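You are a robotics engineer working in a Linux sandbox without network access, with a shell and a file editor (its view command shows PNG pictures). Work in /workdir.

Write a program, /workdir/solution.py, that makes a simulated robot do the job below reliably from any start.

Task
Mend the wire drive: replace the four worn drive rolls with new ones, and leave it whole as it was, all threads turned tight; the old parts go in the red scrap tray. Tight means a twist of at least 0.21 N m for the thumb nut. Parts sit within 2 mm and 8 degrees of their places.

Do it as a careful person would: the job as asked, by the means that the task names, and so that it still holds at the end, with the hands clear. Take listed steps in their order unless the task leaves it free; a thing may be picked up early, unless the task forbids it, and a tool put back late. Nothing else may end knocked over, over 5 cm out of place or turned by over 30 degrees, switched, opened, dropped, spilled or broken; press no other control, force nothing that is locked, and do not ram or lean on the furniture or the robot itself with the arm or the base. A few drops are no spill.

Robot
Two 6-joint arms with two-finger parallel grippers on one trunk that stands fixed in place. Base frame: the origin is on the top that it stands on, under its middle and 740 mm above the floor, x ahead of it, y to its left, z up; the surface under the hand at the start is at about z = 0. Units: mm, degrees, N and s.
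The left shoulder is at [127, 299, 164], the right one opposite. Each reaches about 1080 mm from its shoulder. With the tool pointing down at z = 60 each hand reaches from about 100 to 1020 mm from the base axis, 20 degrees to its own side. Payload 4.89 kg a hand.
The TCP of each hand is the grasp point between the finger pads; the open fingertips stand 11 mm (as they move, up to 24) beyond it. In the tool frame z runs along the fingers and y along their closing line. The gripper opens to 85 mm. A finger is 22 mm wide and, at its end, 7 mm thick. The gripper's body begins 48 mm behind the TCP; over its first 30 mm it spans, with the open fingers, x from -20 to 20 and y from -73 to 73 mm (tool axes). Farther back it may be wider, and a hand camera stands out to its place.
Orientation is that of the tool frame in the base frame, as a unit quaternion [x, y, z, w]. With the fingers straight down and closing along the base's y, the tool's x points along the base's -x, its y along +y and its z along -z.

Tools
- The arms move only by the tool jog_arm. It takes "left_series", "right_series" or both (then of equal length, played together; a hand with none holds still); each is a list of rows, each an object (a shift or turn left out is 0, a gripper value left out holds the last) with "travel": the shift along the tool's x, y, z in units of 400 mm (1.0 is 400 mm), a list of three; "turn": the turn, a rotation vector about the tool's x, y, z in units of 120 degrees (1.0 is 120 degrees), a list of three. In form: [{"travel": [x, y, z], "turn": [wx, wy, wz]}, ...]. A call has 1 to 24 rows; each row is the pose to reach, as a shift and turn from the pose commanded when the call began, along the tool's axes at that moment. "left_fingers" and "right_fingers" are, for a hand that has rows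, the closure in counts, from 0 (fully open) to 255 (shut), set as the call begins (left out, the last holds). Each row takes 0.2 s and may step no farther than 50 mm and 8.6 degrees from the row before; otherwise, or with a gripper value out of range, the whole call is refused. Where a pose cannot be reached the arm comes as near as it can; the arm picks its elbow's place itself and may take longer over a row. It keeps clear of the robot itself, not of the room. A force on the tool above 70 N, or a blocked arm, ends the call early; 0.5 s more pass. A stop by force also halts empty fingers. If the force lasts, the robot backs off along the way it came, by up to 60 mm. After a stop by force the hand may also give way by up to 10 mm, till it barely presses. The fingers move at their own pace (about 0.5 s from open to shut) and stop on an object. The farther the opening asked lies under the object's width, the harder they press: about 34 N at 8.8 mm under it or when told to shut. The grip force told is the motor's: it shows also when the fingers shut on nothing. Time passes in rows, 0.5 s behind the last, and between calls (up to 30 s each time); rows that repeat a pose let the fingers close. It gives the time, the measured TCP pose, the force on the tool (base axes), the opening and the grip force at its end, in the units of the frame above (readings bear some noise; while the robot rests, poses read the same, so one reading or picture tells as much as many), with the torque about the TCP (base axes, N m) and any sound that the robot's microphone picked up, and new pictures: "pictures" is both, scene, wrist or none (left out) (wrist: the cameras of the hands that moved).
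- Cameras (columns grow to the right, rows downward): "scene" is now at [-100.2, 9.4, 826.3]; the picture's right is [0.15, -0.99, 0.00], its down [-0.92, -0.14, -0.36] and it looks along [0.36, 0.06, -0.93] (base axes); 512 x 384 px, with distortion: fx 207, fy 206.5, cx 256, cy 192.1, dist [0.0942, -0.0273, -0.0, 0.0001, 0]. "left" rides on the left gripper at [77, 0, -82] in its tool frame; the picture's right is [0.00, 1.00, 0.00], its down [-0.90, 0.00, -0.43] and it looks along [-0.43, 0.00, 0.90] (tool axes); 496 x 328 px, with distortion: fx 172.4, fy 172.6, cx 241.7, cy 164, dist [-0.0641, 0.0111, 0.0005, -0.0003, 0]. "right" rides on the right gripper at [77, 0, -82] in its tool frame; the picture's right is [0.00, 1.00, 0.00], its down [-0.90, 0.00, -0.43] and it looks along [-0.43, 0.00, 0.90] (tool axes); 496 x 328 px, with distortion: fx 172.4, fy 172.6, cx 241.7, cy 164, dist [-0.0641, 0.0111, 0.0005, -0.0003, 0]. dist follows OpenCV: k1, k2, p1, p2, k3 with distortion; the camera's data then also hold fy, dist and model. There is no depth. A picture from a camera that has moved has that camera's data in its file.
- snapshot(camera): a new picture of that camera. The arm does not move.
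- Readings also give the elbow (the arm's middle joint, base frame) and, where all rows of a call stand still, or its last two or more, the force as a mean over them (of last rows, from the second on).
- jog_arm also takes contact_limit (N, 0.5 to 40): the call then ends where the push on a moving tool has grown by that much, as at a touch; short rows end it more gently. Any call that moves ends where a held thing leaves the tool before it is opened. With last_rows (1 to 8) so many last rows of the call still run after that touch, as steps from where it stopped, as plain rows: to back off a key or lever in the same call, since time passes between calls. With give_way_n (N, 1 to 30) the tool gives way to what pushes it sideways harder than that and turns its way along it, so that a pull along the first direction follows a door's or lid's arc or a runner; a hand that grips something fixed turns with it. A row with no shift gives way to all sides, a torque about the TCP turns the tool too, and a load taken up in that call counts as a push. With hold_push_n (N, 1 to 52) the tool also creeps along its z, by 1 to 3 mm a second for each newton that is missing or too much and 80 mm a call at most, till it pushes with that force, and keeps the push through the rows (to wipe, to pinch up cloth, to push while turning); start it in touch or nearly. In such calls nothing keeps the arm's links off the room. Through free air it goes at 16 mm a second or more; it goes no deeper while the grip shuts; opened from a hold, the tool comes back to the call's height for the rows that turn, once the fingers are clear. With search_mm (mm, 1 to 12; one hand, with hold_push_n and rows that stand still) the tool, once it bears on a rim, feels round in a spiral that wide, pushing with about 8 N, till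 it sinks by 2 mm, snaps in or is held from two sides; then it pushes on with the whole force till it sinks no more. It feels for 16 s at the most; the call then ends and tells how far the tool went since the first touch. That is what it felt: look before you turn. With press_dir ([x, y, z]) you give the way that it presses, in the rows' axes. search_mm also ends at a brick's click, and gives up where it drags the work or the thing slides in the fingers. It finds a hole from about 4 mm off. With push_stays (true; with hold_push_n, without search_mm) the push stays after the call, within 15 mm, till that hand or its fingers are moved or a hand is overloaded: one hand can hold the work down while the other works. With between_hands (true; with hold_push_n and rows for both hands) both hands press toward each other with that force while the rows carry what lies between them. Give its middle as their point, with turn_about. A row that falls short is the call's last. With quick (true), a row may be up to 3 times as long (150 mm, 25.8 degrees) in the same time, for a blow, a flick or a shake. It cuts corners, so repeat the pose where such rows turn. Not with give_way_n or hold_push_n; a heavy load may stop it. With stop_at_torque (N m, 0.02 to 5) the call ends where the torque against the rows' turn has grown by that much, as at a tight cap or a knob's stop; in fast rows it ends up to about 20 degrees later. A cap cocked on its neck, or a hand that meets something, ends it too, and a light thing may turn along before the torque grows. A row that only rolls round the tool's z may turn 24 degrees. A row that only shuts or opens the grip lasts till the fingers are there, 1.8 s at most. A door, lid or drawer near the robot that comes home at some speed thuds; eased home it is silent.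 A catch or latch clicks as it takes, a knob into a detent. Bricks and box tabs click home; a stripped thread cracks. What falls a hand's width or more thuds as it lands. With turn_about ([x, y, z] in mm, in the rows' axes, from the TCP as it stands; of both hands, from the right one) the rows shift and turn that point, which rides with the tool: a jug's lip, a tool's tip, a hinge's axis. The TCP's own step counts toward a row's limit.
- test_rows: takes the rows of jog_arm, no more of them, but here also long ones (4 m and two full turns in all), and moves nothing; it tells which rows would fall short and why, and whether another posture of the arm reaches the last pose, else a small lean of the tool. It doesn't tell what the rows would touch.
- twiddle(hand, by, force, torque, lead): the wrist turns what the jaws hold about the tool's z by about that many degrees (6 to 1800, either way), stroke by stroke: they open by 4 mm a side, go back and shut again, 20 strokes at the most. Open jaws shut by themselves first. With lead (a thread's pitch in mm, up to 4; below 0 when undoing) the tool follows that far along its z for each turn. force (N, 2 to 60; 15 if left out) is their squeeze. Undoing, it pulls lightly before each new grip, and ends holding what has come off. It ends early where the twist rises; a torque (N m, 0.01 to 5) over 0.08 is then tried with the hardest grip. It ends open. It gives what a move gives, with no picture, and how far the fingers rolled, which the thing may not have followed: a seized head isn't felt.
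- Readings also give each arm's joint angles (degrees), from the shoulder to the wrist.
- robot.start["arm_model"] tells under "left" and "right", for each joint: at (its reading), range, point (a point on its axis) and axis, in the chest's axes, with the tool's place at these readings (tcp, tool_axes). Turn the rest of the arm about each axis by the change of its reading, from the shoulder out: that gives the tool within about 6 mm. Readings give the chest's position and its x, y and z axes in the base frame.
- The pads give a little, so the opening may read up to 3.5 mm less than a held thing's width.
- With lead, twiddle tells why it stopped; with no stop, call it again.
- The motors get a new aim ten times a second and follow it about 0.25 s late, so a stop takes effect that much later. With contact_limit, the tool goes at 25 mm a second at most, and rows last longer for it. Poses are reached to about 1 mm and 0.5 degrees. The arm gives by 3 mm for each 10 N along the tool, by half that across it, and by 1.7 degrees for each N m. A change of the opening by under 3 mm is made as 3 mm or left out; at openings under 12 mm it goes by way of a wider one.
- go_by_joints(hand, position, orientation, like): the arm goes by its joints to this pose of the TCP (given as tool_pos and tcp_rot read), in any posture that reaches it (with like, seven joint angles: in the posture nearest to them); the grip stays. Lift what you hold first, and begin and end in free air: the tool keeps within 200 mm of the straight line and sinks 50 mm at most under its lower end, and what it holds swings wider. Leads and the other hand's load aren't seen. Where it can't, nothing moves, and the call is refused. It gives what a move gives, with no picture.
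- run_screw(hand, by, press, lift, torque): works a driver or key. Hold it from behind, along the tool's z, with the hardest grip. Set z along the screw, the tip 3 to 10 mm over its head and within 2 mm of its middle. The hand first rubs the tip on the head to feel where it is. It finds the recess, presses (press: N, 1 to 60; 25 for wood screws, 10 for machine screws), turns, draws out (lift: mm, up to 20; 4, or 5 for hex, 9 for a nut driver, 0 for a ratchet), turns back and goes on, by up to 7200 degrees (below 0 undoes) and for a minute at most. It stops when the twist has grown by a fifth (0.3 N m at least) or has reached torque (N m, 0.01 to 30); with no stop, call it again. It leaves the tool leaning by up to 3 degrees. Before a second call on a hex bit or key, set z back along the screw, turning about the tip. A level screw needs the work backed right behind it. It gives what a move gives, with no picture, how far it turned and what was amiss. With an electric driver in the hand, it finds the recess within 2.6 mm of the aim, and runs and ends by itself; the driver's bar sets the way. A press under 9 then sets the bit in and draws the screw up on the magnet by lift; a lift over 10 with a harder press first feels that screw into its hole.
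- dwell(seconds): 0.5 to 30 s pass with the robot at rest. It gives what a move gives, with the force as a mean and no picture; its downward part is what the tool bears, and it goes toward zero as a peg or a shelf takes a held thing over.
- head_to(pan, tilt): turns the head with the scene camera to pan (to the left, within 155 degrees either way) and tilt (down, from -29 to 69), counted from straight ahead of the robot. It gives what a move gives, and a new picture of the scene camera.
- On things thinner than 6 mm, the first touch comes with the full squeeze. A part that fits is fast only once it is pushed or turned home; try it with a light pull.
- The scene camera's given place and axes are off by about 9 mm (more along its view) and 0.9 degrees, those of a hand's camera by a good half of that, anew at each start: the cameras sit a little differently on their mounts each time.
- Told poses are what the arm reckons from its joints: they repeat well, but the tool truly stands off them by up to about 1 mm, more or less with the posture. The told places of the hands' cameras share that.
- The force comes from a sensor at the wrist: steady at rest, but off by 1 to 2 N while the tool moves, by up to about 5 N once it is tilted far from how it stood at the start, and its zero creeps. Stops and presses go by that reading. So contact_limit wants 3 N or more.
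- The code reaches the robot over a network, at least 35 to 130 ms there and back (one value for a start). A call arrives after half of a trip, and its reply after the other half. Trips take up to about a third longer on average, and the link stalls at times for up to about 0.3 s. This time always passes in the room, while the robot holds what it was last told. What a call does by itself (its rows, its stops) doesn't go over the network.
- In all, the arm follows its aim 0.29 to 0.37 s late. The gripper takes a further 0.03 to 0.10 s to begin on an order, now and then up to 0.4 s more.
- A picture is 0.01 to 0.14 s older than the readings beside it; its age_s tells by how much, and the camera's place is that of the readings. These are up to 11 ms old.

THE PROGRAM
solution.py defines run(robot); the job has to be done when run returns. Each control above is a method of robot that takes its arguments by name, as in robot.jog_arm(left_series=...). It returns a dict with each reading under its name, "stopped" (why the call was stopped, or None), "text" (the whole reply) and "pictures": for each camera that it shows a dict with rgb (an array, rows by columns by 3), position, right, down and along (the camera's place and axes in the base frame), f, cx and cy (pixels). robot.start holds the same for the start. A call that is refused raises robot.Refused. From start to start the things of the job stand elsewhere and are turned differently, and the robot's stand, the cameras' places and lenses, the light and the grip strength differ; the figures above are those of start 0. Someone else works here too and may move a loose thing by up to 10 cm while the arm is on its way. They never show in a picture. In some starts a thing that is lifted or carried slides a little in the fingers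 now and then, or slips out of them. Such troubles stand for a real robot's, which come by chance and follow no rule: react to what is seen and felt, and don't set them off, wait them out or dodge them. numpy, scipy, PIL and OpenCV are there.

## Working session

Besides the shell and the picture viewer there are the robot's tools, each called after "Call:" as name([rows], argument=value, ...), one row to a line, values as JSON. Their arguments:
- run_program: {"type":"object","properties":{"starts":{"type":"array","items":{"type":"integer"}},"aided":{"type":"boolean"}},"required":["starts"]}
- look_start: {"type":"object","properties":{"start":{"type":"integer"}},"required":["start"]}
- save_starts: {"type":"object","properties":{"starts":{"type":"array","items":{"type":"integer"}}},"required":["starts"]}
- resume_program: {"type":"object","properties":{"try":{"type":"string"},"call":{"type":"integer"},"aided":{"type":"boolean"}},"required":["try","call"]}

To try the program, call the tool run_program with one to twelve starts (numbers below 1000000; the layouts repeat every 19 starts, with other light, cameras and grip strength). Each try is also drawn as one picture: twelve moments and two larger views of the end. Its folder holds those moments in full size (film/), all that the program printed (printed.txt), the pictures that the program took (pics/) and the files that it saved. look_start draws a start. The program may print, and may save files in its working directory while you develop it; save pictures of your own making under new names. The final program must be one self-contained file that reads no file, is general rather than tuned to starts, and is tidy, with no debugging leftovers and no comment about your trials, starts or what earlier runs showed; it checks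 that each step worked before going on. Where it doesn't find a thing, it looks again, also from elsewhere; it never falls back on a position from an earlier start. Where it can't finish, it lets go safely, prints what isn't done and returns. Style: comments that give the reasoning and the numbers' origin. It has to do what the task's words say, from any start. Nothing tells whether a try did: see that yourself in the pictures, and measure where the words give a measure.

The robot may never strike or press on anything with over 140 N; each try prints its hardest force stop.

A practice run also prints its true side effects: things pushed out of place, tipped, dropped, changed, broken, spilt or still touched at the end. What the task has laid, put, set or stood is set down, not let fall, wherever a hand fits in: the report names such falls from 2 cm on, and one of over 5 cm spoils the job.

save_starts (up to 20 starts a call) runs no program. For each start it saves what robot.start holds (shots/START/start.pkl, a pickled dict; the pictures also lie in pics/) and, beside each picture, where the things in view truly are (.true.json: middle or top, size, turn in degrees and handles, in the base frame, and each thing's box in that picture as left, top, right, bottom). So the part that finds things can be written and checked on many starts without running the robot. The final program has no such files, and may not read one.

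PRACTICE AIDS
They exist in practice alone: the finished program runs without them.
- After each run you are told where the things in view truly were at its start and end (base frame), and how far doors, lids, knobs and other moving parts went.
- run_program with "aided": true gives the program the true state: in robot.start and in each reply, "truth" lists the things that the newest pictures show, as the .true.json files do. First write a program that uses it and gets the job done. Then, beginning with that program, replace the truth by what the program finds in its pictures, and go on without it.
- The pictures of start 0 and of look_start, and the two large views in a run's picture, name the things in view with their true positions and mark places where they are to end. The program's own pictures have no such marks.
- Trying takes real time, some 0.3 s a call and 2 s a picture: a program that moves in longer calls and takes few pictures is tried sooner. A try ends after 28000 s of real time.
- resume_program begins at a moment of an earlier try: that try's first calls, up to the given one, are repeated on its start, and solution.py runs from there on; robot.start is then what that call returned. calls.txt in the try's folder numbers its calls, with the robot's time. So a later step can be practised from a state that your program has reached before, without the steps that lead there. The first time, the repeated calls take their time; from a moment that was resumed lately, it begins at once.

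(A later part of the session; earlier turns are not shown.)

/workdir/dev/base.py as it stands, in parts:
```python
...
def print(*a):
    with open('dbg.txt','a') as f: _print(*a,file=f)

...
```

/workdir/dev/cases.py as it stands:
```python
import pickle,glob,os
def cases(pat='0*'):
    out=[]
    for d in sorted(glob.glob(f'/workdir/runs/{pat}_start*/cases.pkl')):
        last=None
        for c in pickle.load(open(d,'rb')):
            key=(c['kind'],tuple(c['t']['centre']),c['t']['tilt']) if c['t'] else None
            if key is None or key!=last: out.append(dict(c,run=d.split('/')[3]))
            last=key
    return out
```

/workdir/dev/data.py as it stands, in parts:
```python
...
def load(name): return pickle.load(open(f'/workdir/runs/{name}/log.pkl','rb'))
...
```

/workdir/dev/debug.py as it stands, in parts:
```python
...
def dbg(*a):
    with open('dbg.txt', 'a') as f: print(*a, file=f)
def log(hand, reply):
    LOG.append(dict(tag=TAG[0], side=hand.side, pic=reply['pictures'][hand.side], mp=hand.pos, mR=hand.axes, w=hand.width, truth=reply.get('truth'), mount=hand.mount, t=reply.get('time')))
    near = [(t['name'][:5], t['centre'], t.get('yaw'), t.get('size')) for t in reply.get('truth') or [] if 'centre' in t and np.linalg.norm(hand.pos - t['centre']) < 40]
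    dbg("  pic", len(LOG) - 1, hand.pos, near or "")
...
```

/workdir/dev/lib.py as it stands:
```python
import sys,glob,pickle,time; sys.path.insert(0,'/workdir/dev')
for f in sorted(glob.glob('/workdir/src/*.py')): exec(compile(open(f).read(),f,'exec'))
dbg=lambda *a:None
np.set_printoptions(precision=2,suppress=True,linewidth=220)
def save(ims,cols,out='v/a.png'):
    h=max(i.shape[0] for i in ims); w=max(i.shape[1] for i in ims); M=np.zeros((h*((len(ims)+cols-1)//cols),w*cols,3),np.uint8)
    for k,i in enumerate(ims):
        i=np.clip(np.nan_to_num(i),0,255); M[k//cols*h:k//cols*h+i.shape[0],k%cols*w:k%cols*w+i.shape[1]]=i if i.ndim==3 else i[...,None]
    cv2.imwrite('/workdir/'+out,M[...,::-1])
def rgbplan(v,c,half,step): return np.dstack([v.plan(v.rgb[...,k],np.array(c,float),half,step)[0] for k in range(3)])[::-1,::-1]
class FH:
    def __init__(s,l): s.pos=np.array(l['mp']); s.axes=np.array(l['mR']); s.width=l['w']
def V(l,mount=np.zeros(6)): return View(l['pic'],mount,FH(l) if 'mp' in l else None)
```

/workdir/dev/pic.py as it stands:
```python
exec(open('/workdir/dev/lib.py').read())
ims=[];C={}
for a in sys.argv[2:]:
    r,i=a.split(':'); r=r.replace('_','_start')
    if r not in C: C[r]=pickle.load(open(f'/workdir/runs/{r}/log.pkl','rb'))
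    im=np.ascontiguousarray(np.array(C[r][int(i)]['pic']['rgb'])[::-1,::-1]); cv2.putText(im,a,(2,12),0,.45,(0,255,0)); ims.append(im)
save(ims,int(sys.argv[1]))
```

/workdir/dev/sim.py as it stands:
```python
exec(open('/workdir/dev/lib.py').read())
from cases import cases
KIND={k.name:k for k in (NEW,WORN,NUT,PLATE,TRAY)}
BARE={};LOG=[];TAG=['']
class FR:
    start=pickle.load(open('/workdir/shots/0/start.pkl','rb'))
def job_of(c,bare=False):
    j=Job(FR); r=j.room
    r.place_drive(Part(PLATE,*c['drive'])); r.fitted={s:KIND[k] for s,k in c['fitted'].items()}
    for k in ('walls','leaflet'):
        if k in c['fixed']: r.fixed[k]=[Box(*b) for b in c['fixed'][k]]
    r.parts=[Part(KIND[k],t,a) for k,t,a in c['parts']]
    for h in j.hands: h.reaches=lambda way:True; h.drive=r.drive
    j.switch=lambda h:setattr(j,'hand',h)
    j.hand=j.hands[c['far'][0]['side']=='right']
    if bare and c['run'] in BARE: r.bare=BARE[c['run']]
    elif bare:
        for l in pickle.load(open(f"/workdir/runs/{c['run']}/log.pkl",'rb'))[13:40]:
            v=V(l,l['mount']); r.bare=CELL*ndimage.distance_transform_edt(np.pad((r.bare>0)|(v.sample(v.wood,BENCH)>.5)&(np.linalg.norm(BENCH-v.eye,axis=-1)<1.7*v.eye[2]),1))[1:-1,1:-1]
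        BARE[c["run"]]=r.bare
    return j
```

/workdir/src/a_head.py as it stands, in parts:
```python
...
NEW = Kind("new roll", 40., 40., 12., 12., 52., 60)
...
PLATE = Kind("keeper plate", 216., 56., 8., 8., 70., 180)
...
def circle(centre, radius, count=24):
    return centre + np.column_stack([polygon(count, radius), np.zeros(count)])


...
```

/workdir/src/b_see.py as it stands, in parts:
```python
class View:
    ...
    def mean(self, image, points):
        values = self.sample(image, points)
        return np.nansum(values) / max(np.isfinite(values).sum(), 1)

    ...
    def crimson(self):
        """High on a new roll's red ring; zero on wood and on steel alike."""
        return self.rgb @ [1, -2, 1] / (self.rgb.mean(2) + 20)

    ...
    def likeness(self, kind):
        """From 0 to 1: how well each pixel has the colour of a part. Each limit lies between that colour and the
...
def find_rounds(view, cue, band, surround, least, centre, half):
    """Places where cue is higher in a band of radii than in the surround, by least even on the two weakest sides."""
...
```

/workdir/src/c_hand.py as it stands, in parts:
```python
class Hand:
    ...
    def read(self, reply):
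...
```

Call:
run_program(starts=[19,20,21,22,23,24,25,26,27,28,29,30])

```text
start 19: the program ran to its end; ended at 1318 s after 508 calls; force stops 0; side effects: none; picture: runs/019_start19/film.png
truly, at the start (base frame, mm): new drive roll middle [197.0, 342.0, 6.0], turned -4.0 degrees; new drive roll middle [107.0, 124.0, 6.0], turned -97.0 degrees; new drive roll middle [297.0, 377.0, 6.0], turned -66.0 degrees; new drive roll middle [141.0, 250.0, 6.0], turned -27.0 degrees; keeper plate middle [250.0, 120.0, 91.0], turned -90.0 degrees; thumb nut middle [250.0, 212.0, 104.0], turned -90.0 degrees; thumb nut middle [250.0, 28.0, 104.0], turned -90.0 degrees; worn drive roll middle [229.0, 158.0, 80.0], turned -90.0 degrees; worn drive roll middle [229.0, 82.0, 80.0], turned -90.0 degrees; worn drive roll middle [270.0, 158.0, 80.0], turned -90.0 degrees; worn drive roll middle [270.0, 82.0, 80.0], turned -90.0 degrees; red scrap tray top [183.0, -111.0, 4.0], turned -93.0 degrees; leaflet middle [516.0, 205.0, 133.0], turned -95.0 degrees; red scrap tray middle [183.0, -111.0, 15.0], turned -93.0 degrees
truly, at the end (base frame, mm): new drive roll middle [230.0, 158.0, 80.0], turned 29.0 degrees; new drive roll middle [230.0, 82.0, 80.0], turned -90.0 degrees; new drive roll middle [270.0, 158.0, 80.0], turned -31.0 degrees; new drive roll middle [270.0, 82.0, 80.0], turned -30.0 degrees; keeper plate middle [250.0, 120.0, 91.0], turned -90.0 degrees; thumb nut middle [250.0, 212.0, 104.0], turned -175.0 degrees; thumb nut middle [250.0, 28.0, 104.0], turned -33.0 degrees; worn drive roll middle [212.0, -142.0, 10.0], turned -5.0 degrees; worn drive roll middle [148.0, -136.0, 10.0], turned -5.0 degrees; worn drive roll middle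 [217.0, -85.0, 10.0], turned -5.0 degrees; worn drive roll middle [153.0, -80.0, 10.0], turned -4.0 degrees; red scrap tray top [183.0, -111.0, 4.0], turned -93.0 degrees; stop pin middle [240.0, -274.0, 30.0], turned 90.0 degrees; red scrap tray middle [183.0, -111.0, 15.0], turned -93.0 degrees; corner block middle [327.0, -305.0, 22.0], turned -90.0 degrees
Done.

start 20: the program ran to its end; ended at 1381 s after 541 calls; force stops 0; side effects: none; picture: runs/019_start20/film.png
truly, at the start (base frame, mm): new drive roll middle [275.0, 242.0, 6.0], turned 112.0 degrees; new drive roll middle [108.0, 80.0, 6.0], turned 176.0 degrees; new drive roll middle [370.0, 340.0, 6.0], turned 108.0 degrees; keeper plate middle [250.0, 70.0, 91.0], turned -90.0 degrees; thumb nut middle [250.0, 162.0, 104.0], turned -90.0 degrees; thumb nut middle [250.0, -22.0, 104.0], turned -90.0 degrees; worn drive roll middle [229.0, 108.0, 80.0], turned -90.0 degrees; worn drive roll middle [229.0, 32.0, 80.0], turned -90.0 degrees; red scrap tray top [199.0, -157.0, 4.0], turned -56.0 degrees; leaflet middle [553.0, 18.0, 133.0], turned -98.0 degrees
truly, at the end (base frame, mm): new drive roll middle [230.0, 32.0, 80.0], turned 31.0 degrees; new drive roll middle [270.0, 108.0, 80.0], turned 151.0 degrees; new drive roll middle [271.0, 32.0, 80.0], turned 149.0 degrees; new drive roll middle [230.0, 108.0, 80.0], turned 89.0 degrees; keeper plate middle [250.0, 70.0, 91.0], turned -90.0 degrees; thumb nut middle [250.0, 162.0, 104.0], turned -92.0 degrees; thumb nut middle [250.0, -22.0, 104.0], turned -33.0 degrees; worn drive roll middle [155.0, -153.0, 10.0], turned -145.0 degrees; worn drive roll middle [207.0, -117.0, 10.0], turned -145.0 degrees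; worn drive roll middle [187.0, -199.0, 10.0], turned -145.0 degrees; worn drive roll middle [240.0, -162.0, 10.0], turned -145.0 degrees; red scrap tray top [199.0, -157.0, 4.0], turned -56.0 degrees; leaflet middle [553.0, 18.0, 133.0], turned -98.0 degrees; red scrap tray middle [199.0, -157.0, 15.0], turned -56.0 degrees
Done.

start 21: the program ran to its end; ended at 1276 s after 453 calls; force stops 0; side effects: none; picture: runs/019_start21/film.png
truly, at the start (base frame, mm): new drive roll middle [198.0, 262.0, 6.0], turned -127.0 degrees; new drive roll middle [450.0, 327.0, 6.0], turned 68.0 degrees; new drive roll middle [287.0, 304.0, 6.0], turned -165.0 degrees; new drive roll middle [179.0, 159.0, 6.0], turned 89.0 degrees; keeper plate middle [300.0, 70.0, 91.0], turned -90.0 degrees; thumb nut middle [300.0, 162.0, 104.0], turned -90.0 degrees; thumb nut middle [300.0, -22.0, 104.0], turned -90.0 degrees; worn drive roll middle [279.0, 108.0, 80.0], turned -90.0 degrees; worn drive roll middle [279.0, 32.0, 80.0], turned -90.0 degrees; red scrap tray top [307.0, -184.0, 4.0], turned -109.0 degrees; leaflet middle [563.0, 4.0, 133.0], turned -85.0 degrees; corner block middle [482.0, -355.0, 22.0], turned -90.0 degrees; red scrap tray middle [307.0, -184.0, 15.0], turned -109.0 degrees; corner block middle [377.0, -355.0, 22.0], turned -90.0 degrees
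truly, at the end (base frame, mm): new drive roll middle [321.0, 32.0, 80.0], turned -152.0 degrees; new drive roll middle [320.0, 108.0, 80.0], turned 88.0 degrees; new drive roll middle [280.0, 108.0, 80.0], turned -150.0 degrees; new drive roll middle [280.0, 32.0, 80.0], turned 90.0 degrees; keeper plate middle [300.0, 70.0, 91.0], turned -90.0 degrees; thumb nut middle [300.0, 162.0, 104.0], turned -92.0 degrees; thumb nut middle [300.0, -22.0, 104.0], turned -22.0 degrees; worn drive roll middle [328.0, -222.0, 10.0], turned -20.0 degrees; worn drive roll middle [268.0, -200.0, 10.0], turned -20.0 degrees; worn drive roll middle [347.0, -170.0, 10.0], turned -20.0 degrees; worn drive roll middle [286.0, -148.0, 10.0], turned -20.0 degrees; red scrap tray top [307.0, -184.0, 4.0], turned -109.0 degrees; leaflet middle [563.0, 4.0, 133.0], turned -85.0 degrees; red scrap tray middle [307.0, -184.0, 15.0], turned -109.0 degrees
Done.

start 22: the program ran to its end; ended at 1301 s after 511 calls; force stops 0; side effects: fx stop0 tipped; fx stop0 was pushed out of place; picture: runs/019_start22/film.png
truly, at the start (base frame, mm): new drive roll middle [321.0, 291.0, 6.0], turned 99.0 degrees; new drive roll middle [161.0, 69.0, 6.0], turned -85.0 degrees; new drive roll middle [387.0, 348.0, 6.0], turned -67.0 degrees; new drive roll middle [119.0, 151.0, 6.0], turned -176.0 degrees; keeper plate middle [300.0, 70.0, 91.0], turned -90.0 degrees; thumb nut middle [300.0, 162.0, 104.0], turned -90.0 degrees; thumb nut middle [300.0, -22.0, 104.0], turned -90.0 degrees; worn drive roll middle [279.0, 108.0, 80.0], turned -90.0 degrees; worn drive roll middle [279.0, 32.0, 80.0], turned -90.0 degrees; worn drive roll middle [320.0, 108.0, 80.0],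 turned -90.0 degrees; worn drive roll middle [320.0, 32.0, 80.0], turned -90.0 degrees; red scrap tray top [232.0, -152.0, 4.0], turned -90.0 degrees; leaflet middle [563.0, 123.0, 133.0], turned -79.0 degrees
truly, at the end (base frame, mm): new drive roll middle [280.0, 108.0, 80.0], turned 90.0 degrees; new drive roll middle [280.0, 32.0, 80.0], turned -89.0 degrees; new drive roll middle [321.0, 108.0, 80.0], turned -30.0 degrees; new drive roll middle [321.0, 32.0, 80.0], turned -150.0 degrees; keeper plate middle [300.0, 70.0, 91.0], turned -90.0 degrees; thumb nut middle [300.0, 162.0, 104.0], turned -78.0 degrees; thumb nut middle [300.0, -22.0, 104.0], turned 104.0 degrees; worn drive roll middle [200.0, -124.0, 10.0], turned -3.0 degrees; worn drive roll middle [265.0, -124.0, 10.0], turned -134.0 degrees; worn drive roll middle [201.0, -180.0, 10.0], turned 0.0 degrees; worn drive roll middle [264.0, -180.0, 10.0], turned 0.0 degrees; red scrap tray top [232.0, -152.0, 4.0], turned -90.0 degrees; red scrap tray middle [232.0, -152.0, 15.0], turned -90.0 degrees; leaflet middle [563.0, 123.0, 133.0], turned -79.0 degrees
Done.

start 23: the program ran to its end; ended at 1273 s after 484 calls; force stops 0; side effects: none; picture: runs/019_start23/film.png
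truly, at the start (base frame, mm): new drive roll middle [197.0, -86.0, 6.0], turned 125.0 degrees; new drive roll middle [147.0, 252.0, 6.0], turned -21.0 degrees; new drive roll middle [285.0, 220.0, 6.0], turned 169.0 degrees; new drive roll middle [135.0, -14.0, 6.0], turned 65.0 degrees; keeper plate middle [300.0, -30.0, 91.0], turned -90.0 degrees; thumb nut middle [300.0, 62.0, 104.0], turned -90.0 degrees; thumb nut middle [300.0, -122.0, 104.0], turned -90.0 degrees; worn drive roll middle [279.0, 8.0, 80.0], turned -90.0 degrees; worn drive roll middle [280.0, -68.0, 80.0], turned -90.0 degrees; worn drive roll middle [320.0, 8.0, 80.0], turned -90.0 degrees; worn drive roll middle [321.0, -68.0, 80.0], turned -90.0 degrees; red scrap tray top [341.0, -280.0, 4.0], turned -76.0 degrees; leaflet middle [584.0, -109.0, 133.0], turned -92.0 degrees; corner block middle [482.0, -455.0, 22.0], turned -90.0 degrees; corner block middle [377.0, -455.0, 22.0], turned -90.0 degrees; corner block middle [482.0, -560.0, 22.0], turned -90.0 degrees
truly, at the end (base frame, mm): new drive roll middle [280.0, -68.0, 80.0], turned 151.0 degrees; new drive roll middle [321.0, 8.0, 80.0], turned -31.0 degrees; new drive roll middle [280.0, 8.0, 80.0], turned 150.0 degrees; new drive roll middle [321.0, -68.0, 80.0], turned 29.0 degrees; keeper plate middle [300.0, -29.0, 91.0], turned -90.0 degrees; thumb nut middle [300.0, 62.0, 104.0], turned -136.0 degrees; thumb nut middle [300.0, -122.0, 104.0], turned 151.0 degrees; worn drive roll middle [302.0, -260.0, 10.0], turned -166.0 degrees; worn drive roll middle [364.0, -244.0, 10.0], turned -165.0 degrees; worn drive roll middle [317.0, -314.0, 10.0], turned -165.0 degrees; worn drive roll middle [378.0, -299.0, 10.0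], turned -165.0 degrees; red scrap tray top [342.0, -280.0, 4.0], turned -76.0 degrees; leaflet middle [584.0, -109.0, 133.0], turned -92.0 degrees; red scrap tray middle [342.0, -280.0, 15.0], turned -76.0 degrees
Done.

start 24: the program ran to its end; ended at 1982 s after 1436 calls; force stops 0; side effects: none; picture: runs/019_start24/film.png
truly, at the start (base frame, mm): new drive roll middle [215.0, -38.0, 6.0], turned -71.0 degrees; new drive roll middle [402.0, 153.0, 6.0], turned 111.0 degrees; new drive roll middle [156.0, 224.0, 6.0], turned -99.0 degrees; new drive roll middle [178.0, 82.0, 6.0], turned 82.0 degrees; keeper plate middle [300.0, -30.0, 91.0], turned -90.0 degrees; thumb nut middle [300.0, 62.0, 104.0], turned -90.0 degrees; thumb nut middle [300.0, -122.0, 104.0], turned -90.0 degrees; worn drive roll middle [279.0, 8.0, 80.0], turned -90.0 degrees; worn drive roll middle [280.0, -68.0, 80.0], turned -90.0 degrees; worn drive roll middle [320.0, 8.0, 80.0], turned -90.0 degrees; worn drive roll middle [321.0, -68.0, 80.0], turned -90.0 degrees; red scrap tray top [279.0, -289.0, 4.0], turned -98.0 degrees; leaflet middle [577.0, -138.0, 133.0], turned -93.0 degrees; corner block middle [482.0, -455.0, 22.0], turned -90.0 degrees; corner block middle [377.0, -455.0, 22.0], turned -90.0 degrees
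truly, at the end (base frame, mm): new drive roll middle [125.0, -170.0, 6.0], turned -30.0 degrees; new drive roll middle [321.0, -68.0, 80.0], turned 91.0 degrees; new drive roll middle [280.0, 8.0, 80.0], turned -89.0 degrees; new drive roll middle [280.0, -68.0, 80.0], turned 90.0 degrees; keeper plate middle [485.0, 221.0, 4.0], turned -45.0 degrees; thumb nut middle [305.0, 205.0, 9.0], turned -90.0 degrees; thumb nut middle [125.0, -80.0, 9.0], turned -90.0 degrees; worn drive roll middle [244.0, -310.0, 10.0], turned -10.0 degrees; worn drive roll middle [307.0, -325.0, 10.0], turned -10.0 degrees; worn drive roll middle [249.0, -255.0, 10.0], turned -10.0 degrees; worn drive roll middle [314.0, -266.0, 10.0], turned -10.0 degrees; red scrap tray top [279.0, -289.0, 4.0], turned -98.0 degrees; leaflet middle [577.0, -138.0, 133.0], turned -93.0 degrees
Stopped: the fingers did not close on the new roll. Not done: new roll on, keeper plate on, thumb nut on, thumb nut on, look into the tray, count the worn rolls, stand clear

start 25: the program ran to its end; ended at 1434 s after 606 calls; force stops 0; side effects: none; picture: runs/019_start25/film.png
truly, at the start (base frame, mm): new drive roll middle [295.0, 447.0, 6.0], turned 170.0 degrees; new drive roll middle [490.0, 385.0, 6.0], turned -150.0 degrees; new drive roll middle [335.0, 303.0, 6.0], turned -90.0 degrees; new drive roll middle [129.0, 166.0, 6.0], turned -122.0 degrees; keeper plate middle [300.0, 120.0, 91.0], turned -90.0 degrees; thumb nut middle [300.0, 212.0, 104.0], turned -90.0 degrees; thumb nut middle [300.0, 28.0, 104.0], turned -90.0 degrees; worn drive roll middle [279.0, 158.0, 80.0], turned -90.0 degrees; worn drive roll middle [279.0, 82.0, 80.0], turned -90.0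 degrees; worn drive roll middle [320.0, 158.0, 80.0], turned -90.0 degrees; worn drive roll middle [320.0, 82.0, 80.0], turned -90.0 degrees; red scrap tray top [254.0, -96.0, 4.0], turned -78.0 degrees; leaflet middle [528.0, 110.0, 133.0], turned -87.0 degrees; corner block middle [482.0, -305.0, 22.0], turned -90.0 degrees
truly, at the end (base frame, mm): new drive roll middle [279.0, 158.0, 80.0], turned -150.0 degrees; new drive roll middle [320.0, 158.0, 80.0], turned 149.0 degrees; new drive roll middle [321.0, 82.0, 80.0], turned -92.0 degrees; new drive roll middle [280.0, 82.0, 80.0], turned -153.0 degrees; keeper plate middle [300.0, 120.0, 91.0], turned -90.0 degrees; thumb nut middle [300.0, 212.0, 104.0], turned -114.0 degrees; thumb nut middle [300.0, 28.0, 104.0], turned 159.0 degrees; worn drive roll middle [214.0, -78.0, 10.0], turned -165.0 degrees; worn drive roll middle [279.0, -60.0, 10.0], turned -165.0 degrees; worn drive roll middle [228.0, -131.0, 10.0], turned -165.0 degrees; worn drive roll middle [290.0, -115.0, 10.0], turned -165.0 degrees; red scrap tray top [254.0, -96.0, 4.0], turned -78.0 degrees; leaflet middle [528.0, 110.0, 133.0], turned -87.0 degrees; red scrap tray middle [254.0, -96.0, 15.0], turned -78.0 degrees; stop pin middle [290.0, -274.0, 30.0], turned 90.0 degrees; corner block middle [377.0, -305.0, 22.0], turned -90.0 degrees
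Done.

start 26: the program ran to its end; ended at 2045 s after 1625 calls; force stops 0; side effects: none; picture: runs/019_start26/film.png
truly, at the start (base frame, mm): new drive roll middle [329.0, 203.0, 6.0], turned -1.0 degrees; new drive roll middle [436.0, 142.0, 6.0], turned 179.0 degrees; new drive roll middle [446.0, 71.0, 6.0], turned -146.0 degrees; new drive roll middle [107.0, 39.0, 6.0], turned -125.0 degrees; keeper plate middle [300.0, -30.0, 91.0], turned -90.0 degrees; thumb nut middle [300.0, 62.0, 104.0], turned -90.0 degrees; thumb nut middle [300.0, -122.0, 104.0], turned -90.0 degrees; worn drive roll middle [279.0, 8.0, 80.0], turned -90.0 degrees; worn drive roll middle [279.0, -68.0, 80.0], turned -90.0 degrees; worn drive roll middle [320.0, 8.0, 80.0], turned -90.0 degrees; worn drive roll middle [320.0, -68.0, 80.0], turned -90.0 degrees; red scrap tray top [311.0, -261.0, 4.0], turned -116.0 degrees; leaflet middle [599.0, -71.0, 133.0], turned -94.0 degrees; corner block middle [482.0, -455.0, 22.0], turned -90.0 degrees; red scrap tray middle [311.0, -261.0, 15.0], turned -116.0 degrees; corner block middle [377.0, -455.0, 22.0], turned -90.0 degrees
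truly, at the end (base frame, mm): new drive roll middle [329.0, 203.0, 6.0], turned -1.0 degrees; new drive roll middle [321.0, -68.0, 80.0], turned 150.0 degrees; new drive roll middle [280.0, -68.0, 80.0], turned -150.0 degrees; new drive roll middle [125.0, 115.0, 6.0], turned -105.0 degrees; keeper plate middle [409.0, 296.0, 4.0], turned -45.0 degrees; thumb nut middle [200.0, 190.0, 9.0], turned -89.0 degrees; thumb nut middle [125.0, -80.0, 9.0], turned -88.0 degrees; worn drive roll middle [328.0, -301.0, 10.0], turned -25.0 degrees; worn drive roll middle [269.0, -274.0, 10.0], turned -29.0 degrees; worn drive roll middle [350.0, -250.0, 10.0], turned -25.0 degrees; worn drive roll middle [293.0, -223.0, 10.0], turned -25.0 degrees; red scrap tray top [311.0, -260.0, 4.0], turned -116.0 degrees; leaflet middle [599.0, -71.0, 133.0], turned -94.0 degrees
Stopped: the new roll doesn't lie as it was set down. Not done: new roll on, new roll on, keeper plate on, thumb nut on, thumb nut on, look into the tray, count the worn rolls, stand clear

start 27: the program ran to its end; ended at 1218 s after 446 calls; force stops 0; side effects: none; picture: runs/019_start27/film.png
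truly, at the start (base frame, mm): new drive roll middle [185.0, 72.0, 6.0], turned 50.0 degrees; new drive roll middle [385.0, 386.0, 6.0], turned -116.0 degrees; new drive roll middle [384.0, 301.0, 6.0], turned -105.0 degrees; new drive roll middle [146.0, 151.0, 6.0], turned -98.0 degrees; keeper plate middle [300.0, 120.0, 91.0], turned -90.0 degrees; thumb nut middle [300.0, 212.0, 104.0], turned -90.0 degrees; thumb nut middle [300.0, 28.0, 104.0], turned -90.0 degrees; worn drive roll middle [279.0, 158.0, 80.0], turned -90.0 degrees; worn drive roll middle [279.0, 82.0, 80.0], turned -90.0 degrees; worn drive roll middle [320.0, 158.0, 80.0], turned -90.0 degrees; worn drive roll middle [320.0, 82.0, 80.0], turned -90.0 degrees; red scrap tray top [302.0, -94.0, 4.0], turned -98.0 degrees; leaflet middle [571.0, 0.0, 133.0], turned -94.0 degrees; corner block middle [482.0, -305.0, 22.0], turned -90.0 degrees; red scrap tray middle [302.0, -94.0, 15.0], turned -98.0 degrees; corner block middle [377.0, -305.0, 22.0], turned -90.0 degrees
truly, at the end (base frame, mm): new drive roll middle [280.0, 82.0, 80.0], turned 31.0 degrees; new drive roll middle [321.0, 158.0, 80.0], turned -149.0 degrees; new drive roll middle [280.0, 158.0, 80.0], turned -87.0 degrees; new drive roll middle [320.0, 82.0, 80.0], turned -92.0 degrees; keeper plate middle [300.0, 120.0, 91.0], turned -90.0 degrees; thumb nut middle [300.0, 212.0, 104.0], turned 169.0 degrees; thumb nut middle [300.0, 28.0, 104.0], turned -107.0 degrees; worn drive roll middle [328.0, -126.0, 10.0], turned -10.0 degrees; worn drive roll middle [265.0, -115.0, 10.0], turned -10.0 degrees; worn drive roll middle [337.0, -72.0, 10.0], turned -10.0 degrees; worn drive roll middle [274.0, -60.0, 10.0], turned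 -10.0 degrees; red scrap tray top [302.0, -93.0, 4.0], turned -98.0 degrees; leaflet middle [571.0, 0.0, 133.0], turned -94.0 degrees; red scrap tray middle [302.0, -93.0, 15.0], turned -98.0 degrees; stop pin middle [290.0, -274.0, 30.0], turned 90.0 degrees; corner block middle [377.0, -305.0, 22.0], turned -90.0 degrees
Done.

start 28: the program ran to its end; ended at 1261 s after 456 calls; force stops 1, the hardest at 70 N; side effects: none; picture: runs/019_start28/film.png
truly, at the start (base frame, mm): new drive roll middle [326.0, 294.0, 6.0], turned -159.0 degrees; new drive roll middle [153.0, 317.0, 6.0], turned -37.0 degrees; new drive roll middle [335.0, 403.0, 6.0], turned 26.0 degrees; new drive roll middle [145.0, 124.0, 6.0], turned 68.0 degrees; keeper plate middle [250.0, 120.0, 91.0], turned -90.0 degrees; thumb nut middle [250.0, 212.0, 104.0], turned -90.0 degrees; thumb nut middle [250.0, 28.0, 104.0], turned -90.0 degrees; worn drive roll middle [229.0, 158.0, 80.0], turned -90.0 degrees; worn drive roll middle [229.0, 82.0, 80.0], turned -90.0 degrees; worn drive roll middle [270.0, 158.0, 80.0], turned -90.0 degrees; worn drive roll middle [270.0, 82.0, 80.0], turned -90.0 degrees; red scrap tray top [318.0, -131.0, 4.0], turned -88.0 degrees; leaflet middle [534.0, 115.0, 133.0], turned -89.0 degrees; red scrap tray middle [318.0, -131.0, 15.0], turned -88.0 degrees
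truly, at the end (base frame, mm): new drive roll middle [271.0, 82.0, 80.0], turned -90.0 degrees; new drive roll middle [230.0, 158.0, 80.0], turned -31.0 degrees; new drive roll middle [271.0, 158.0, 80.0], turned 28.0 degrees; new drive roll middle [230.0, 82.0, 80.0], turned 89.0 degrees; keeper plate middle [250.0, 120.0, 91.0], turned -90.0 degrees; thumb nut middle [250.0, 212.0, 104.0], turned -85.0 degrees; thumb nut middle [250.0, 28.0, 104.0], turned 157.0 degrees; worn drive roll middle [286.0, -105.0, 10.0], turned 0.0 degrees; worn drive roll middle [350.0, -104.0, 10.0], turned 0.0 degrees; worn drive roll middle [285.0, -160.0, 10.0], turned 0.0 degrees; worn drive roll middle [349.0, -160.0, 10.0], turned 0.0 degrees; red scrap tray top [318.0, -131.0, 4.0], turned -88.0 degrees; red scrap tray middle [318.0, -131.0, 15.0], turned -88.0 degrees; leaflet middle [534.0, 115.0, 133.0], turned -89.0 degrees; stop pin middle [240.0, -274.0, 30.0], turned 90.0 degrees; corner block middle [327.0, -305.0, 22.0], turned -90.0 degrees
Done.

start 29: the program ran to its end; ended at 1255 s after 433 calls; force stops 0; side effects: none; picture: runs/019_start29/film.png
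truly, at the start (base frame, mm): new drive roll middle [199.0, 80.0, 6.0], turned -41.0 degrees; new drive roll middle [96.0, 251.0, 6.0], turned -46.0 degrees; new drive roll middle [323.0, 367.0, 6.0], turned 45.0 degrees; new drive roll middle [462.0, 157.0, 6.0], turned -119.0 degrees; keeper plate middle [300.0, 70.0, 91.0], turned -90.0 degrees; thumb nut middle [300.0, 162.0, 104.0], turned -90.0 degrees; thumb nut middle [300.0, -22.0, 104.0], turned -90.0 degrees; worn drive roll middle [279.0, 108.0, 80.0], turned -90.0 degrees; worn drive roll middle [279.0, 32.0, 80.0], turned -90.0 degrees; red scrap tray top [282.0, -153.0, 4.0], turned -82.0 degrees; leaflet middle [615.0, 118.0, 133.0], turned -93.0 degrees; corner block middle [482.0, -355.0, 22.0], turned -90.0 degrees; red scrap tray middle [282.0, -153.0, 15.0], turned -82.0 degrees; corner block middle [377.0, -355.0, 22.0], turned -90.0 degrees; stop pin middle [290.0, -324.0, 30.0], turned 90.0 degrees
truly, at the end (base frame, mm): new drive roll middle [280.0, 32.0, 80.0], turned -30.0 degrees; new drive roll middle [280.0, 108.0, 80.0], turned -30.0 degrees; new drive roll middle [320.0, 108.0, 80.0], turned 29.0 degrees; new drive roll middle [321.0, 32.0, 80.0], turned -92.0 degrees; keeper plate middle [300.0, 70.0, 91.0], turned -90.0 degrees; thumb nut middle [300.0, 162.0, 104.0], turned -86.0 degrees; thumb nut middle [300.0, -22.0, 104.0], turned 155.0 degrees; worn drive roll middle [247.0, -131.0, 10.0], turned -170.0 degrees; worn drive roll middle [310.0, -118.0, 10.0], turned -166.0 degrees; worn drive roll middle [257.0, -185.0, 10.0], turned -170.0 degrees; worn drive roll middle [320.0, -174.0, 10.0], turned -170.0 degrees; red scrap tray top [282.0, -153.0, 4.0], turned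 -82.0 degrees; red scrap tray middle [282.0, -153.0, 15.0], turned -82.0 degrees; stop pin middle [290.0, -324.0, 30.0], turned 90.0 degrees
Done.

start 30: the program ran to its end; ended at 1246 s after 443 calls; force stops 0; side effects: none; picture: runs/019_start30/film.png
truly, at the start (base frame, mm): new drive roll middle [165.0, 7.0, 6.0], turned -178.0 degrees; new drive roll middle [148.0, 234.0, 6.0], turned -163.0 degrees; new drive roll middle [280.0, 196.0, 6.0], turned -97.0 degrees; new drive roll middle [374.0, 197.0, 6.0], turned 115.0 degrees; keeper plate middle [300.0, -30.0, 91.0], turned -90.0 degrees; thumb nut middle [300.0, 62.0, 104.0], turned -90.0 degrees; thumb nut middle [300.0, -122.0, 104.0], turned -90.0 degrees; worn drive roll middle [279.0, 8.0, 80.0], turned -90.0 degrees; worn drive roll middle [279.0, -68.0, 80.0], turned -90.0 degrees; worn drive roll middle [320.0, 8.0, 80.0], turned -90.0 degrees; worn drive roll middle [320.0, -68.0, 80.0], turned -90.0 degrees; red scrap tray top [223.0, -244.0, 4.0], turned -72.0 degrees; leaflet middle [590.0, -93.0, 133.0], turned -97.0 degrees; corner block middle [482.0, -455.0, 22.0], turned -90.0 degrees; corner block middle [482.0, -560.0, 22.0], turned -90.0 degrees; corner block middle [377.0, -455.0, 22.0], turned -90.0 degrees
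truly, at the end (base frame, mm): new drive roll middle [280.0, -68.0, 80.0], turned 149.0 degrees; new drive roll middle [321.0, 8.0, 80.0], turned -150.0 degrees; new drive roll middle [321.0, -68.0, 80.0], turned -90.0 degrees; new drive roll middle [280.0, 8.0, 80.0], turned 88.0 degrees; keeper plate middle [300.0, -30.0, 91.0], turned -90.0 degrees; thumb nut middle [300.0, 62.0, 104.0], turned -136.0 degrees; thumb nut middle [300.0, -122.0, 104.0], turned -19.0 degrees; worn drive roll middle [183.0, -226.0, 10.0], turned -160.0 degrees; worn drive roll middle [244.0, -207.0, 10.0], turned -160.0 degrees; worn drive roll middle [202.0, -281.0, 10.0], turned -160.0 degrees; worn drive roll middle [263.0, -260.0, 10.0], turned -160.0 degrees; red scrap tray top [223.0, -244.0, 4.0], turned -72.0 degrees; leaflet middle [590.0, -93.0, 133.0], turned -97.0 degrees
Done.
```

```bash
cd /workdir
cat > dev/tr.py <<'E'
import sys,glob,re
N=int(sys.argv[3]) if len(sys.argv)>3 else 14
for d in sorted(glob.glob(f'/workdir/runs/{sys.argv[1]}_start'+(sys.argv[2] if len(sys.argv)>2 else '*'))):
    out=[];step='';nuts=[]
    for n,l in enumerate(open(d+'/dbg.txt'),1):
        l=re.sub(r'array|np.float64|\.\d*(?=[ ,\]])(?<!\.\d\d )','',l.strip()) if 0 else l.strip()
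        if l.startswith('STEP'): step=l.split()[1]
        elif l.startswith('nut'): nuts.append(l.split()[1])
        elif l.startswith(('TROUBLE','SKIP','DROP')): out.append(f'{n}:{step} '+re.sub(r'the |TROUBLE |\[.*','',l)[:48].strip())
        elif l.startswith(('stray','suspect')):
            x=[float(v) for v in re.findall(r'-?\d+\.?\d*',l.split('->')[-1])]
            out.append(f'?{x[0]}' if l[1]=='u' else 'at '+','.join(str(round(v)) for v in x[:3])+(f' nz{x[5]:.2f}' if x else ' NONE'))
        elif 'Error' in l: out.append(l[:80])
    print('==',d.split('start')[-1],nuts,' | '.join(out[:N]),'...'*(len(out)>N))
E
python dev/tr.py 019 '*' 24
```

```text
== 19 ['0.32', '0.38']  
== 20 ['0.33', '0.35'] 150:fit fingers did not close on new roll 
== 21 ['0.29', '0.3']  
== 22 ['0.33', '0.3'] 97:scrap right arm stopped in row 4 (right hand): held th | ?1.33 | at 161,5,6 nz1.00 
== 23 ['0.35', '0.28'] 119:scrap right arm stopped in row 3 (right hand): held th | ?1.24 | at 205,24,6 nz1.00 
== 24 [] 329:fit new roll could not be pinned down | 459:fit new roll could not be pinned down | 589:fit new roll could not be pinned down | 638:fit new roll doesn't lie as it was set down | ?0.67 | ?0.61 | ?0.65 | ?0.46 | ?0.56 | ?0.46 | ?0.61 | ?0.73 | at 428,-437,24 nz-0.48 | 740:fit fingers did not close on new roll | ?0.75 | at 425,-443,21 nz-0.36 | 763:fit right arm stopped in row 1 (right hand): held th | ?0.75 | at 425,-445,21 nz-0.37 | 785:fit fingers met something on their way round new rol | ?0.75 | at 425,-451,22 nz-0.35 | 807:fit fingers met something on their way round new rol | ?0.75 ...
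== 25 ['0.26', '0.27'] 303:fit new roll does not go onto its seat 
== 26 [] 243:fit left arm stopped in row 4 (left hand): held thin | ?1.17 | at 136,27,8 nz1.00 | 287:fit left arm stopped in row 4 (left hand): held thin | ?1.14 | at 124,83,8 nz1.00 | 310:fit fingers did not close on new roll | ?1.14 | at 197,68,8 nz1.00 | 442:fit new roll could not be gripped squarely | 544:fit new roll could not be gripped squarely | 646:fit new roll could not be gripped squarely | 748:fit new roll could not be gripped squarely | 850:fit new roll could not be gripped squarely | 952:fit new roll could not be gripped squarely | 1026:fit left arm stopped in row 4 (left hand): held thin | ?1.17 | at 126,109,8 nz1.00 | 1057:fit new roll doesn't lie as it was set down 
== 27 ['0.3', '0.26']  
== 28 ['0.31', '0.39'] 233:fit right arm stopped in row 1 (right hand): force o 
== 29 ['0.36', '0.27']  
== 30 ['0.32', '0.26']  
```

```bash
cd /workdir && f(){ sed -n "$2p" runs/019_start$1/dbg.txt | grep -v "^  parts" | sed 's/np.float64//g;s/array//g;s/  */ /g' | cut -c1-170; }; echo 24; f 24 196,232; echo 26; f 26 306,360
```

```text
24
 seat new roll (0.0, 0.0, 0) [-0.44 0.27 7.36] -0.01
 wiggled [0.76 0.37 0.36]
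 pic 46 [280.9 7.4 143.6] 
 measure new roll [279.76 7.68 85.86 0.87 0.49] 1.0
STEP fit (Kind(name='new roll', length=40.0, width=40.0, height=12.0, rim=12.0, opening=52.0, period=60), (38, -20.5, 86.0)) 813
 go r [(377, -230, 320, 0)] 0
 pic 47 [ 375.5 -229.6 317.2] 
 go r [(267, -30, 320, 0)] 0
 pic 48 [265.8 -29.7 317.5] 
 go r [(327, 220, 320, 0)] 0
 pic 49 [326.4 220.2 318.1] 
 go r [(547, 120, 320, 0)] 0
 pic 50 [547.1 119.7 318.6] 
 grip right 92 [214.15 -38.24 25. ] 17 0 51
 go r [(547, 120, 320, 0), (214, -38, 320, 17), (214, -38, 75, 17)] 0
 pic 51 [213.8 -37.7 73.9] 
 go r [(214, -38, 320, 17), (377, -230, 320, 0), (377, -230, 320, 0)] 0
 pic 52 [ 376.2 -230. 319.8] 
 go r [(267, -30, 320, 0)] 0
 pic 53 [266.8 -30.1 320. ] 
 go r [(327, 220, 320, 0)] 0
 pic 54 [327.3 220.2 319.1] 
 go r [(547, 120, 320, 0)] 0
 pic 55 [547.4 119.6 319.3] 
 grip right 120 [215.81 -38.28 25. ] 5 0 49
 go r [(547, 120, 320, 0), (216, -38, 320, 5), (216, -38, 75, 5)] 0
 pic 56 [215. -38.6 74.9] 
26
 stray new roll (([124.32, 83.42, 8.22]), ([0., 0., 1.]))
 grip left 0 [124.32 83.42 27.22] -195 0 156
 go l [(124, 83, 77, -195)] 0
 grasp new roll [-0.12 -0.42 0.18] 30.4
TROUBLE the fingers did not close on the new roll [124.2 83. 27.4] 1006.4
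STEP fit (Kind(name='new roll', length=40.0, width=40.0, height=12.0, rim=12.0, opening=52.0, period=60), (38, 20.5, 86.0)) 1012
 go l [(193, -7, 220, -135)] 0
 pic 78 [193.1 -6.7 219.9] 
 go l [(147, -7, 220, -45)] 0
 pic 79 [146.2 -6.8 220. ] 
 go l [(162, -63, 220, 75)] 0
 pic 80 [161.3 -62.7 219.8] 
 go l [(202, -39, 220, -195)] 0
 pic 81 [201.9 -38.8 219.7] 
 go l [(210, 71, 73, -165)] 0
 pic 82 [209.9 70.9 73.6] 
 go l [(188, 77, 73, -45)] 0
 pic 83 [188. 76.7 73.4] 
 go l [(188, 59, 73, 45)] 0
 pic 84 [188.4 58.4 73. ] 
 go l [(188, 59, 165, 45), (210, 64, 165, -195), (210, 64, 73, -195)] 0
 pic 85 [209.6 64.8 73.5] 
 suspect [197.26 67.81 8.6 ] -> 1.14 (([197.26, 68.08, 8.05]), ([0., 0., 1.]))
 stray new roll (([197.26, 68.08, 8.05]), ([0., 0., 1.]))
 grip left 3 [197.26 68.08 27.05] -165 0 110
 go l [(197, 68, 77, -165)] 0
 grasp new roll [ 0.04 -0.58 -0.55] 40.0
 go l [(125, 115, 65, -180)] 0
 pic 86 [125.3 115.1 65.1] 
 go l [(125, 115, 65, -180)] 0
 set down [-0.16 -0.1 2.25] 0
 go l [(125, 115, 75, -180)] 0
 pic 87 [124.8 115.2 74.5] 
 measure new roll [124.25 114.56 12. 27.62 -0. ] 1.0
 grip left 115 [127.09 114.41 27.1 ] -183 15 131
 go l [(140, 114, 75, -183)] 15
 pic 88 [140. 113.3 75.8] 
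 measure new roll [124.52 114.47 12. 26.83 -0. ] 1.0
 grip left 115 [127.36 114.29 27.1 ] -184 15 132
 go l [(135, 114, 56, -184)] 15
 grasp new roll [ 0.14 0.01 -0.2 ] 40.0
 pic 89 [127.5 114.3 26.9] 
 measure new roll [124.71 114.08 12.8 26.81 0.1 ] 1.0
 held [ 0.94 0.36 14.34] -29.72 14.72 moved [ 0.01 0.36 -0.82]
 go l [(128, 115, 67, -180)] 15
 pic 90 [127.8 115.6 67.3] 
 go l [(128, 115, 67, -180)] 15
 set down [ 0.26 -0.47 0.69] 15
 go l [(125, 115, 75, -180)] 0
 pic 91 [125.5 115.2 75.6] 
```

```bash
cd /workdir && cat > dev/t20.py <<'E'
exec(open('/workdir/dev/sim.py').read())
L=pickle.load(open('/workdir/runs/019_start24/log.pkl','rb'))
for i in (51,56):
    l=L[i]; v=V(l,l['mount']); top=np.array([215,-38,12.]); ring=v.crimson()*(1-v.likeness(PLATE))
    for p in find_rounds(v,ring,(12,17),(20,27),.045,top,60): print(p,v.mean(v.likeness(NEW),circle(p,11)),v.mean(v.wood,circle(p,32)),[round(v.mean(s,circle(p,11)),2) for s in v.shades])
E
OMP_NUM_THREADS=1 python dev/t20.py; f(){ sed -n "$2p" runs/019_start$1/dbg.txt | grep -v "^  parts" | sed 's/np.float64//g;s/array//g;s/  */ /g' | cut -c1-${3:-170}; }; f 24 628,638; echo 26; f 26 1050,1057; echo 28; f 28 224,250 400; echo 22; f 22 94,125 | grep -v pic
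```

```text
[215. -38.  12.] 0.973750114440918 0.7083333333333334 [np.float64(0.19), np.float64(0.08), np.float64(-0.52)]
[247. -10.  12.] 0.0 0.1573555072148641 [np.float64(-0.92), np.float64(-0.91), np.float64(-1.48)]
[215. -38.  12.] 0.9794748624165853 0.7074146270751953 [np.float64(0.18), np.float64(0.07), np.float64(-0.48)]
[249. -18.  12.] 0.0 0.17647058823529413 [np.float64(-0.89), np.float64(-0.9), np.float64(-1.55)]
 measure new roll [214.93 -38.54 12.17 18.14 0.12] 0.99
 held [ 0.91 0.28 12.72] 15.07 0.11 moved [ 0.36 0.28 -0.18]
 go r [(126, -170, 66, 45)] 0
 pic 178 [ 126.3 -169.1 65.6] 
 go r [(126, -170, 66, 45)] 0
 set down [ 0.18 -0.23 0.17] 0
 go r [(125, -170, 75, 45)] 0
 pic 179 [ 124.7 -169.8 74.8] 
TROUBLE the new roll doesn't lie as it was set down [ 124.7 -169.8 74.8] 1382.5
26
 pic 229 [130.9 121.3 67.4] 
 go l [(131, 121, 67, 45)] -45
 set down [0.05 0.22 2.16] -45
 go l [(125, 115, 75, 45)] 0
 pic 230 [124.7 115. 75.1] 
TROUBLE the new roll doesn't lie as it was set down [124.7 115. 75.1] 2032.9
28
STEP fit (Kind(name='keeper plate', length=216.0, width=56.0, height=8.0, rim=8.0, opening=70.0, period=180), (0, 0, 95.0)) 824
 grip right 8 [ 94.62 -154.68 21. ] 105 0 6
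 go r [(95, -155, 71, 105)] 0
 pic 53 [ 95.1 -154.1 64.3] 
 measure keeper plate [ 94.96 -154.93 8. 105.04 -0. ] 0.71
 grip right 0 [ 94.96 -154.93 21. ] 105 0 6
 go r [(95, -155, 51, 105)] 0
STOP [ 95.3 -154.4 19.8] | left_ft_torque: [0.03, -0.04, 0.01] | left_grip_width: 85.1 | left_grasp_force: 0.1 | left_joint angles: [89.7, -4.2, 0.0, 20.3, 16.0, 89.8, -0.1] | left_elbow: [53.0, 451.0, 588.1] | right_tool_pos: [95.3, -154.4, 19.8] | right_tcp_rot: [0.793, -0.609, -0.001, 0.0] | right_ft_force: [0.2, 0.6, 2.7] | right_mean force: [-0.54, -0.48, 6.71] | right_ft_torque: [-0.13, 0.14
TROUBLE the right arm stopped in row 1 (right hand): the force on the tool passed its limit at 70 N (the readings are from after the stop); the commanded pose is now the measured one [ 95.3 -154.4 19.8] 833.4
STEP fit (Kind(name='keeper plate', length=216.0, width=56.0, height=8.0, rim=8.0, opening=70.0, period=180), (0, 0, 95.0)) 840
 grip right 180 [ 94.96 -154.93 21. ] 105 0 6
 go r [(95, -155, 71, 105)] 0
 pic 54 [ 95.4 -155. 71.1] 
 measure keeper plate [ 95.42 -154.3 8. 105.02 -0. ] 0.71
 grip right 180 [ 95.42 -154.3 21. ] 105 0 6
 go r [(95, -154, 51, 105)] 0
 grasp keeper plate [-0.22 0.2 -0.5 ] 55.9
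 pic 55 [ 95.2 -154.1 20.5] 
 measure keeper plate [ 95.34 -154.48 8.42 105. -0.14] 0.27
 held [ 0.42 -0.05 12.08] 0.0 0.23 moved [ 0.15 -0.05 -0.42]
 go r [(95, -154, 138, 105), (250, 120, 138, 90), (250, 120, 138, 90)] 0
 pic 56 [249.4 120.9 137.6] 
 measure keeper plate [249.76 120.39 125.57 89.98 0. ] 0.27
 held [ 0.53 -0.35 12.03] 0.0 0.08 moved [ 0.1 -0.29 -0.05]
 seat keeper plate (0.0, 0.0, 0) [-0.2 -0.12 0.57] -0.04
22
 grasp worn roll [0.19 0.19 0.8 ] 40.0
 go r [(163, 32, 131, 0), (163, 32, 70, 0), (264, -124, 70, 90)] 0
STOP [163.7 32.2 131.3] time: 562.0 | left_tool_pos: [-74.4, 241.4, 722.5] | left_tcp_rot: [0.706, 0.708, 0.0, 0.001] | left_ft_force: [-0.6, 1.2, 0.6] | left_ft_torque: 
TROUBLE the right arm stopped in row 4 (right hand): the held thing left the tool; the commanded pose is now the measured one [163.7 32.2 131.3] 562.0
STEP scrap ((-38, 20.5, 86.0),) 568
 go r [(187, 9, 220, 135)] 0
 go r [(140, 9, 220, 45)] 0
 go r [(140, 9, 220, 45), (300, 70, 220, -15), (155, 64, 220, -75), (155, 64, 220, -75)] 0
 go r [(196, 41, 220, 195)] 0
 go r [(171, -4, 71, 135)] 0
 go r [(152, -4, 71, 45)] 0
 go r [(152, 14, 71, -45)] 0
 go r [(174, 8, 71, 195)] 0
 suspect [161.47 5.01 6.44] -> 1.33 (([161.41, 5.12, 5.69]), ([0., 0., 1.]))
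 stray worn roll (([161.41, 5.12, 5.69]), ([0., 0., 1.]))
 grip right 6 [161.41 5.12 24.69] 135 0 178
 go r [(161, 5, 75, 135)] 0
 grasp worn roll [ 0.29 -0.12 0.11] 40.0
 go r [(264, -124, 70, 90)] 0
 floor 13 1.0
 go r [(264, -124, 70, 90)] 0
 set down [ 0.11 0.13 -0.1 ] 0
 go r [(277, -152, 150, 0)] 0
```

```bash
cd /workdir && grep -n -E "go .*, -(2[2-9]|3|4)[0-9]+, " runs/019_start22/dbg.txt | grep -E ", -(2[2-9][0-9]|[34][0-9][0-9]), " | cut -c1-160; grep -n "set down\|STEP" runs/019_start22/dbg.txt | head -8 | cut -c1-100; grep -n "pic" runs/019_start22/dbg.txt | sed -n 13,26p
```

```text
73:  go r [(301, -231, 139, 90), (301, -231, 62, 90), (576, -200, 62, 0)] 0
252:  go r [(301, -231, 62, 90), (301, -231, 137, 90), (301, 71, 137, 90)] 0
42:STEP remove ((-92, 0, 113.0),) 102
51:  set down [-0.08  0.38  1.1 ] 0
56:STEP remove ((92, 0, 113.0),) 300
65:  set down [-0.38  0.22  0.9 ] 0
70:STEP remove ((0, 0, 95.0),) 508
77:  set down [-0.04  0.6  -0.7 ] 0
82:STEP read_shafts () 542
88:STEP check_tray () 549
31:  pic 13 [ 377.5 -130.2  320. ] 
34:  pic 14 [267.   70.1 319.5] 
37:  pic 15 [326.7 319.8 319.1] 
40:  pic 16 [469.8 142.7 320. ] 
48:  pic 17 [ 395.3 -170.    72.2] 
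53:  pic 18 [ 394.9 -169.7   81.2] 
62:  pic 19 [139.6 235.3  71.8] 
67:  pic 20 [140.8 235.2  80.9] 
74:  pic 21 [ 575.9 -199.6   61.4] 
79:  pic 22 [ 575.5 -200.3   71.4] 
84:  pic 23 [378.2  31.7 160.5] 
86:  pic 24 [378.2 107.9 160.5] 
90:  pic 25 [ 277.5 -148.5  149.7] 
100:  pic 26 [186.9   9.1 219.9] 
```

```bash
cd /workdir && python dev/pic.py 2 019_22:13 019_22:16 019_22:0 019_22:25
```

```text
(no output)
```

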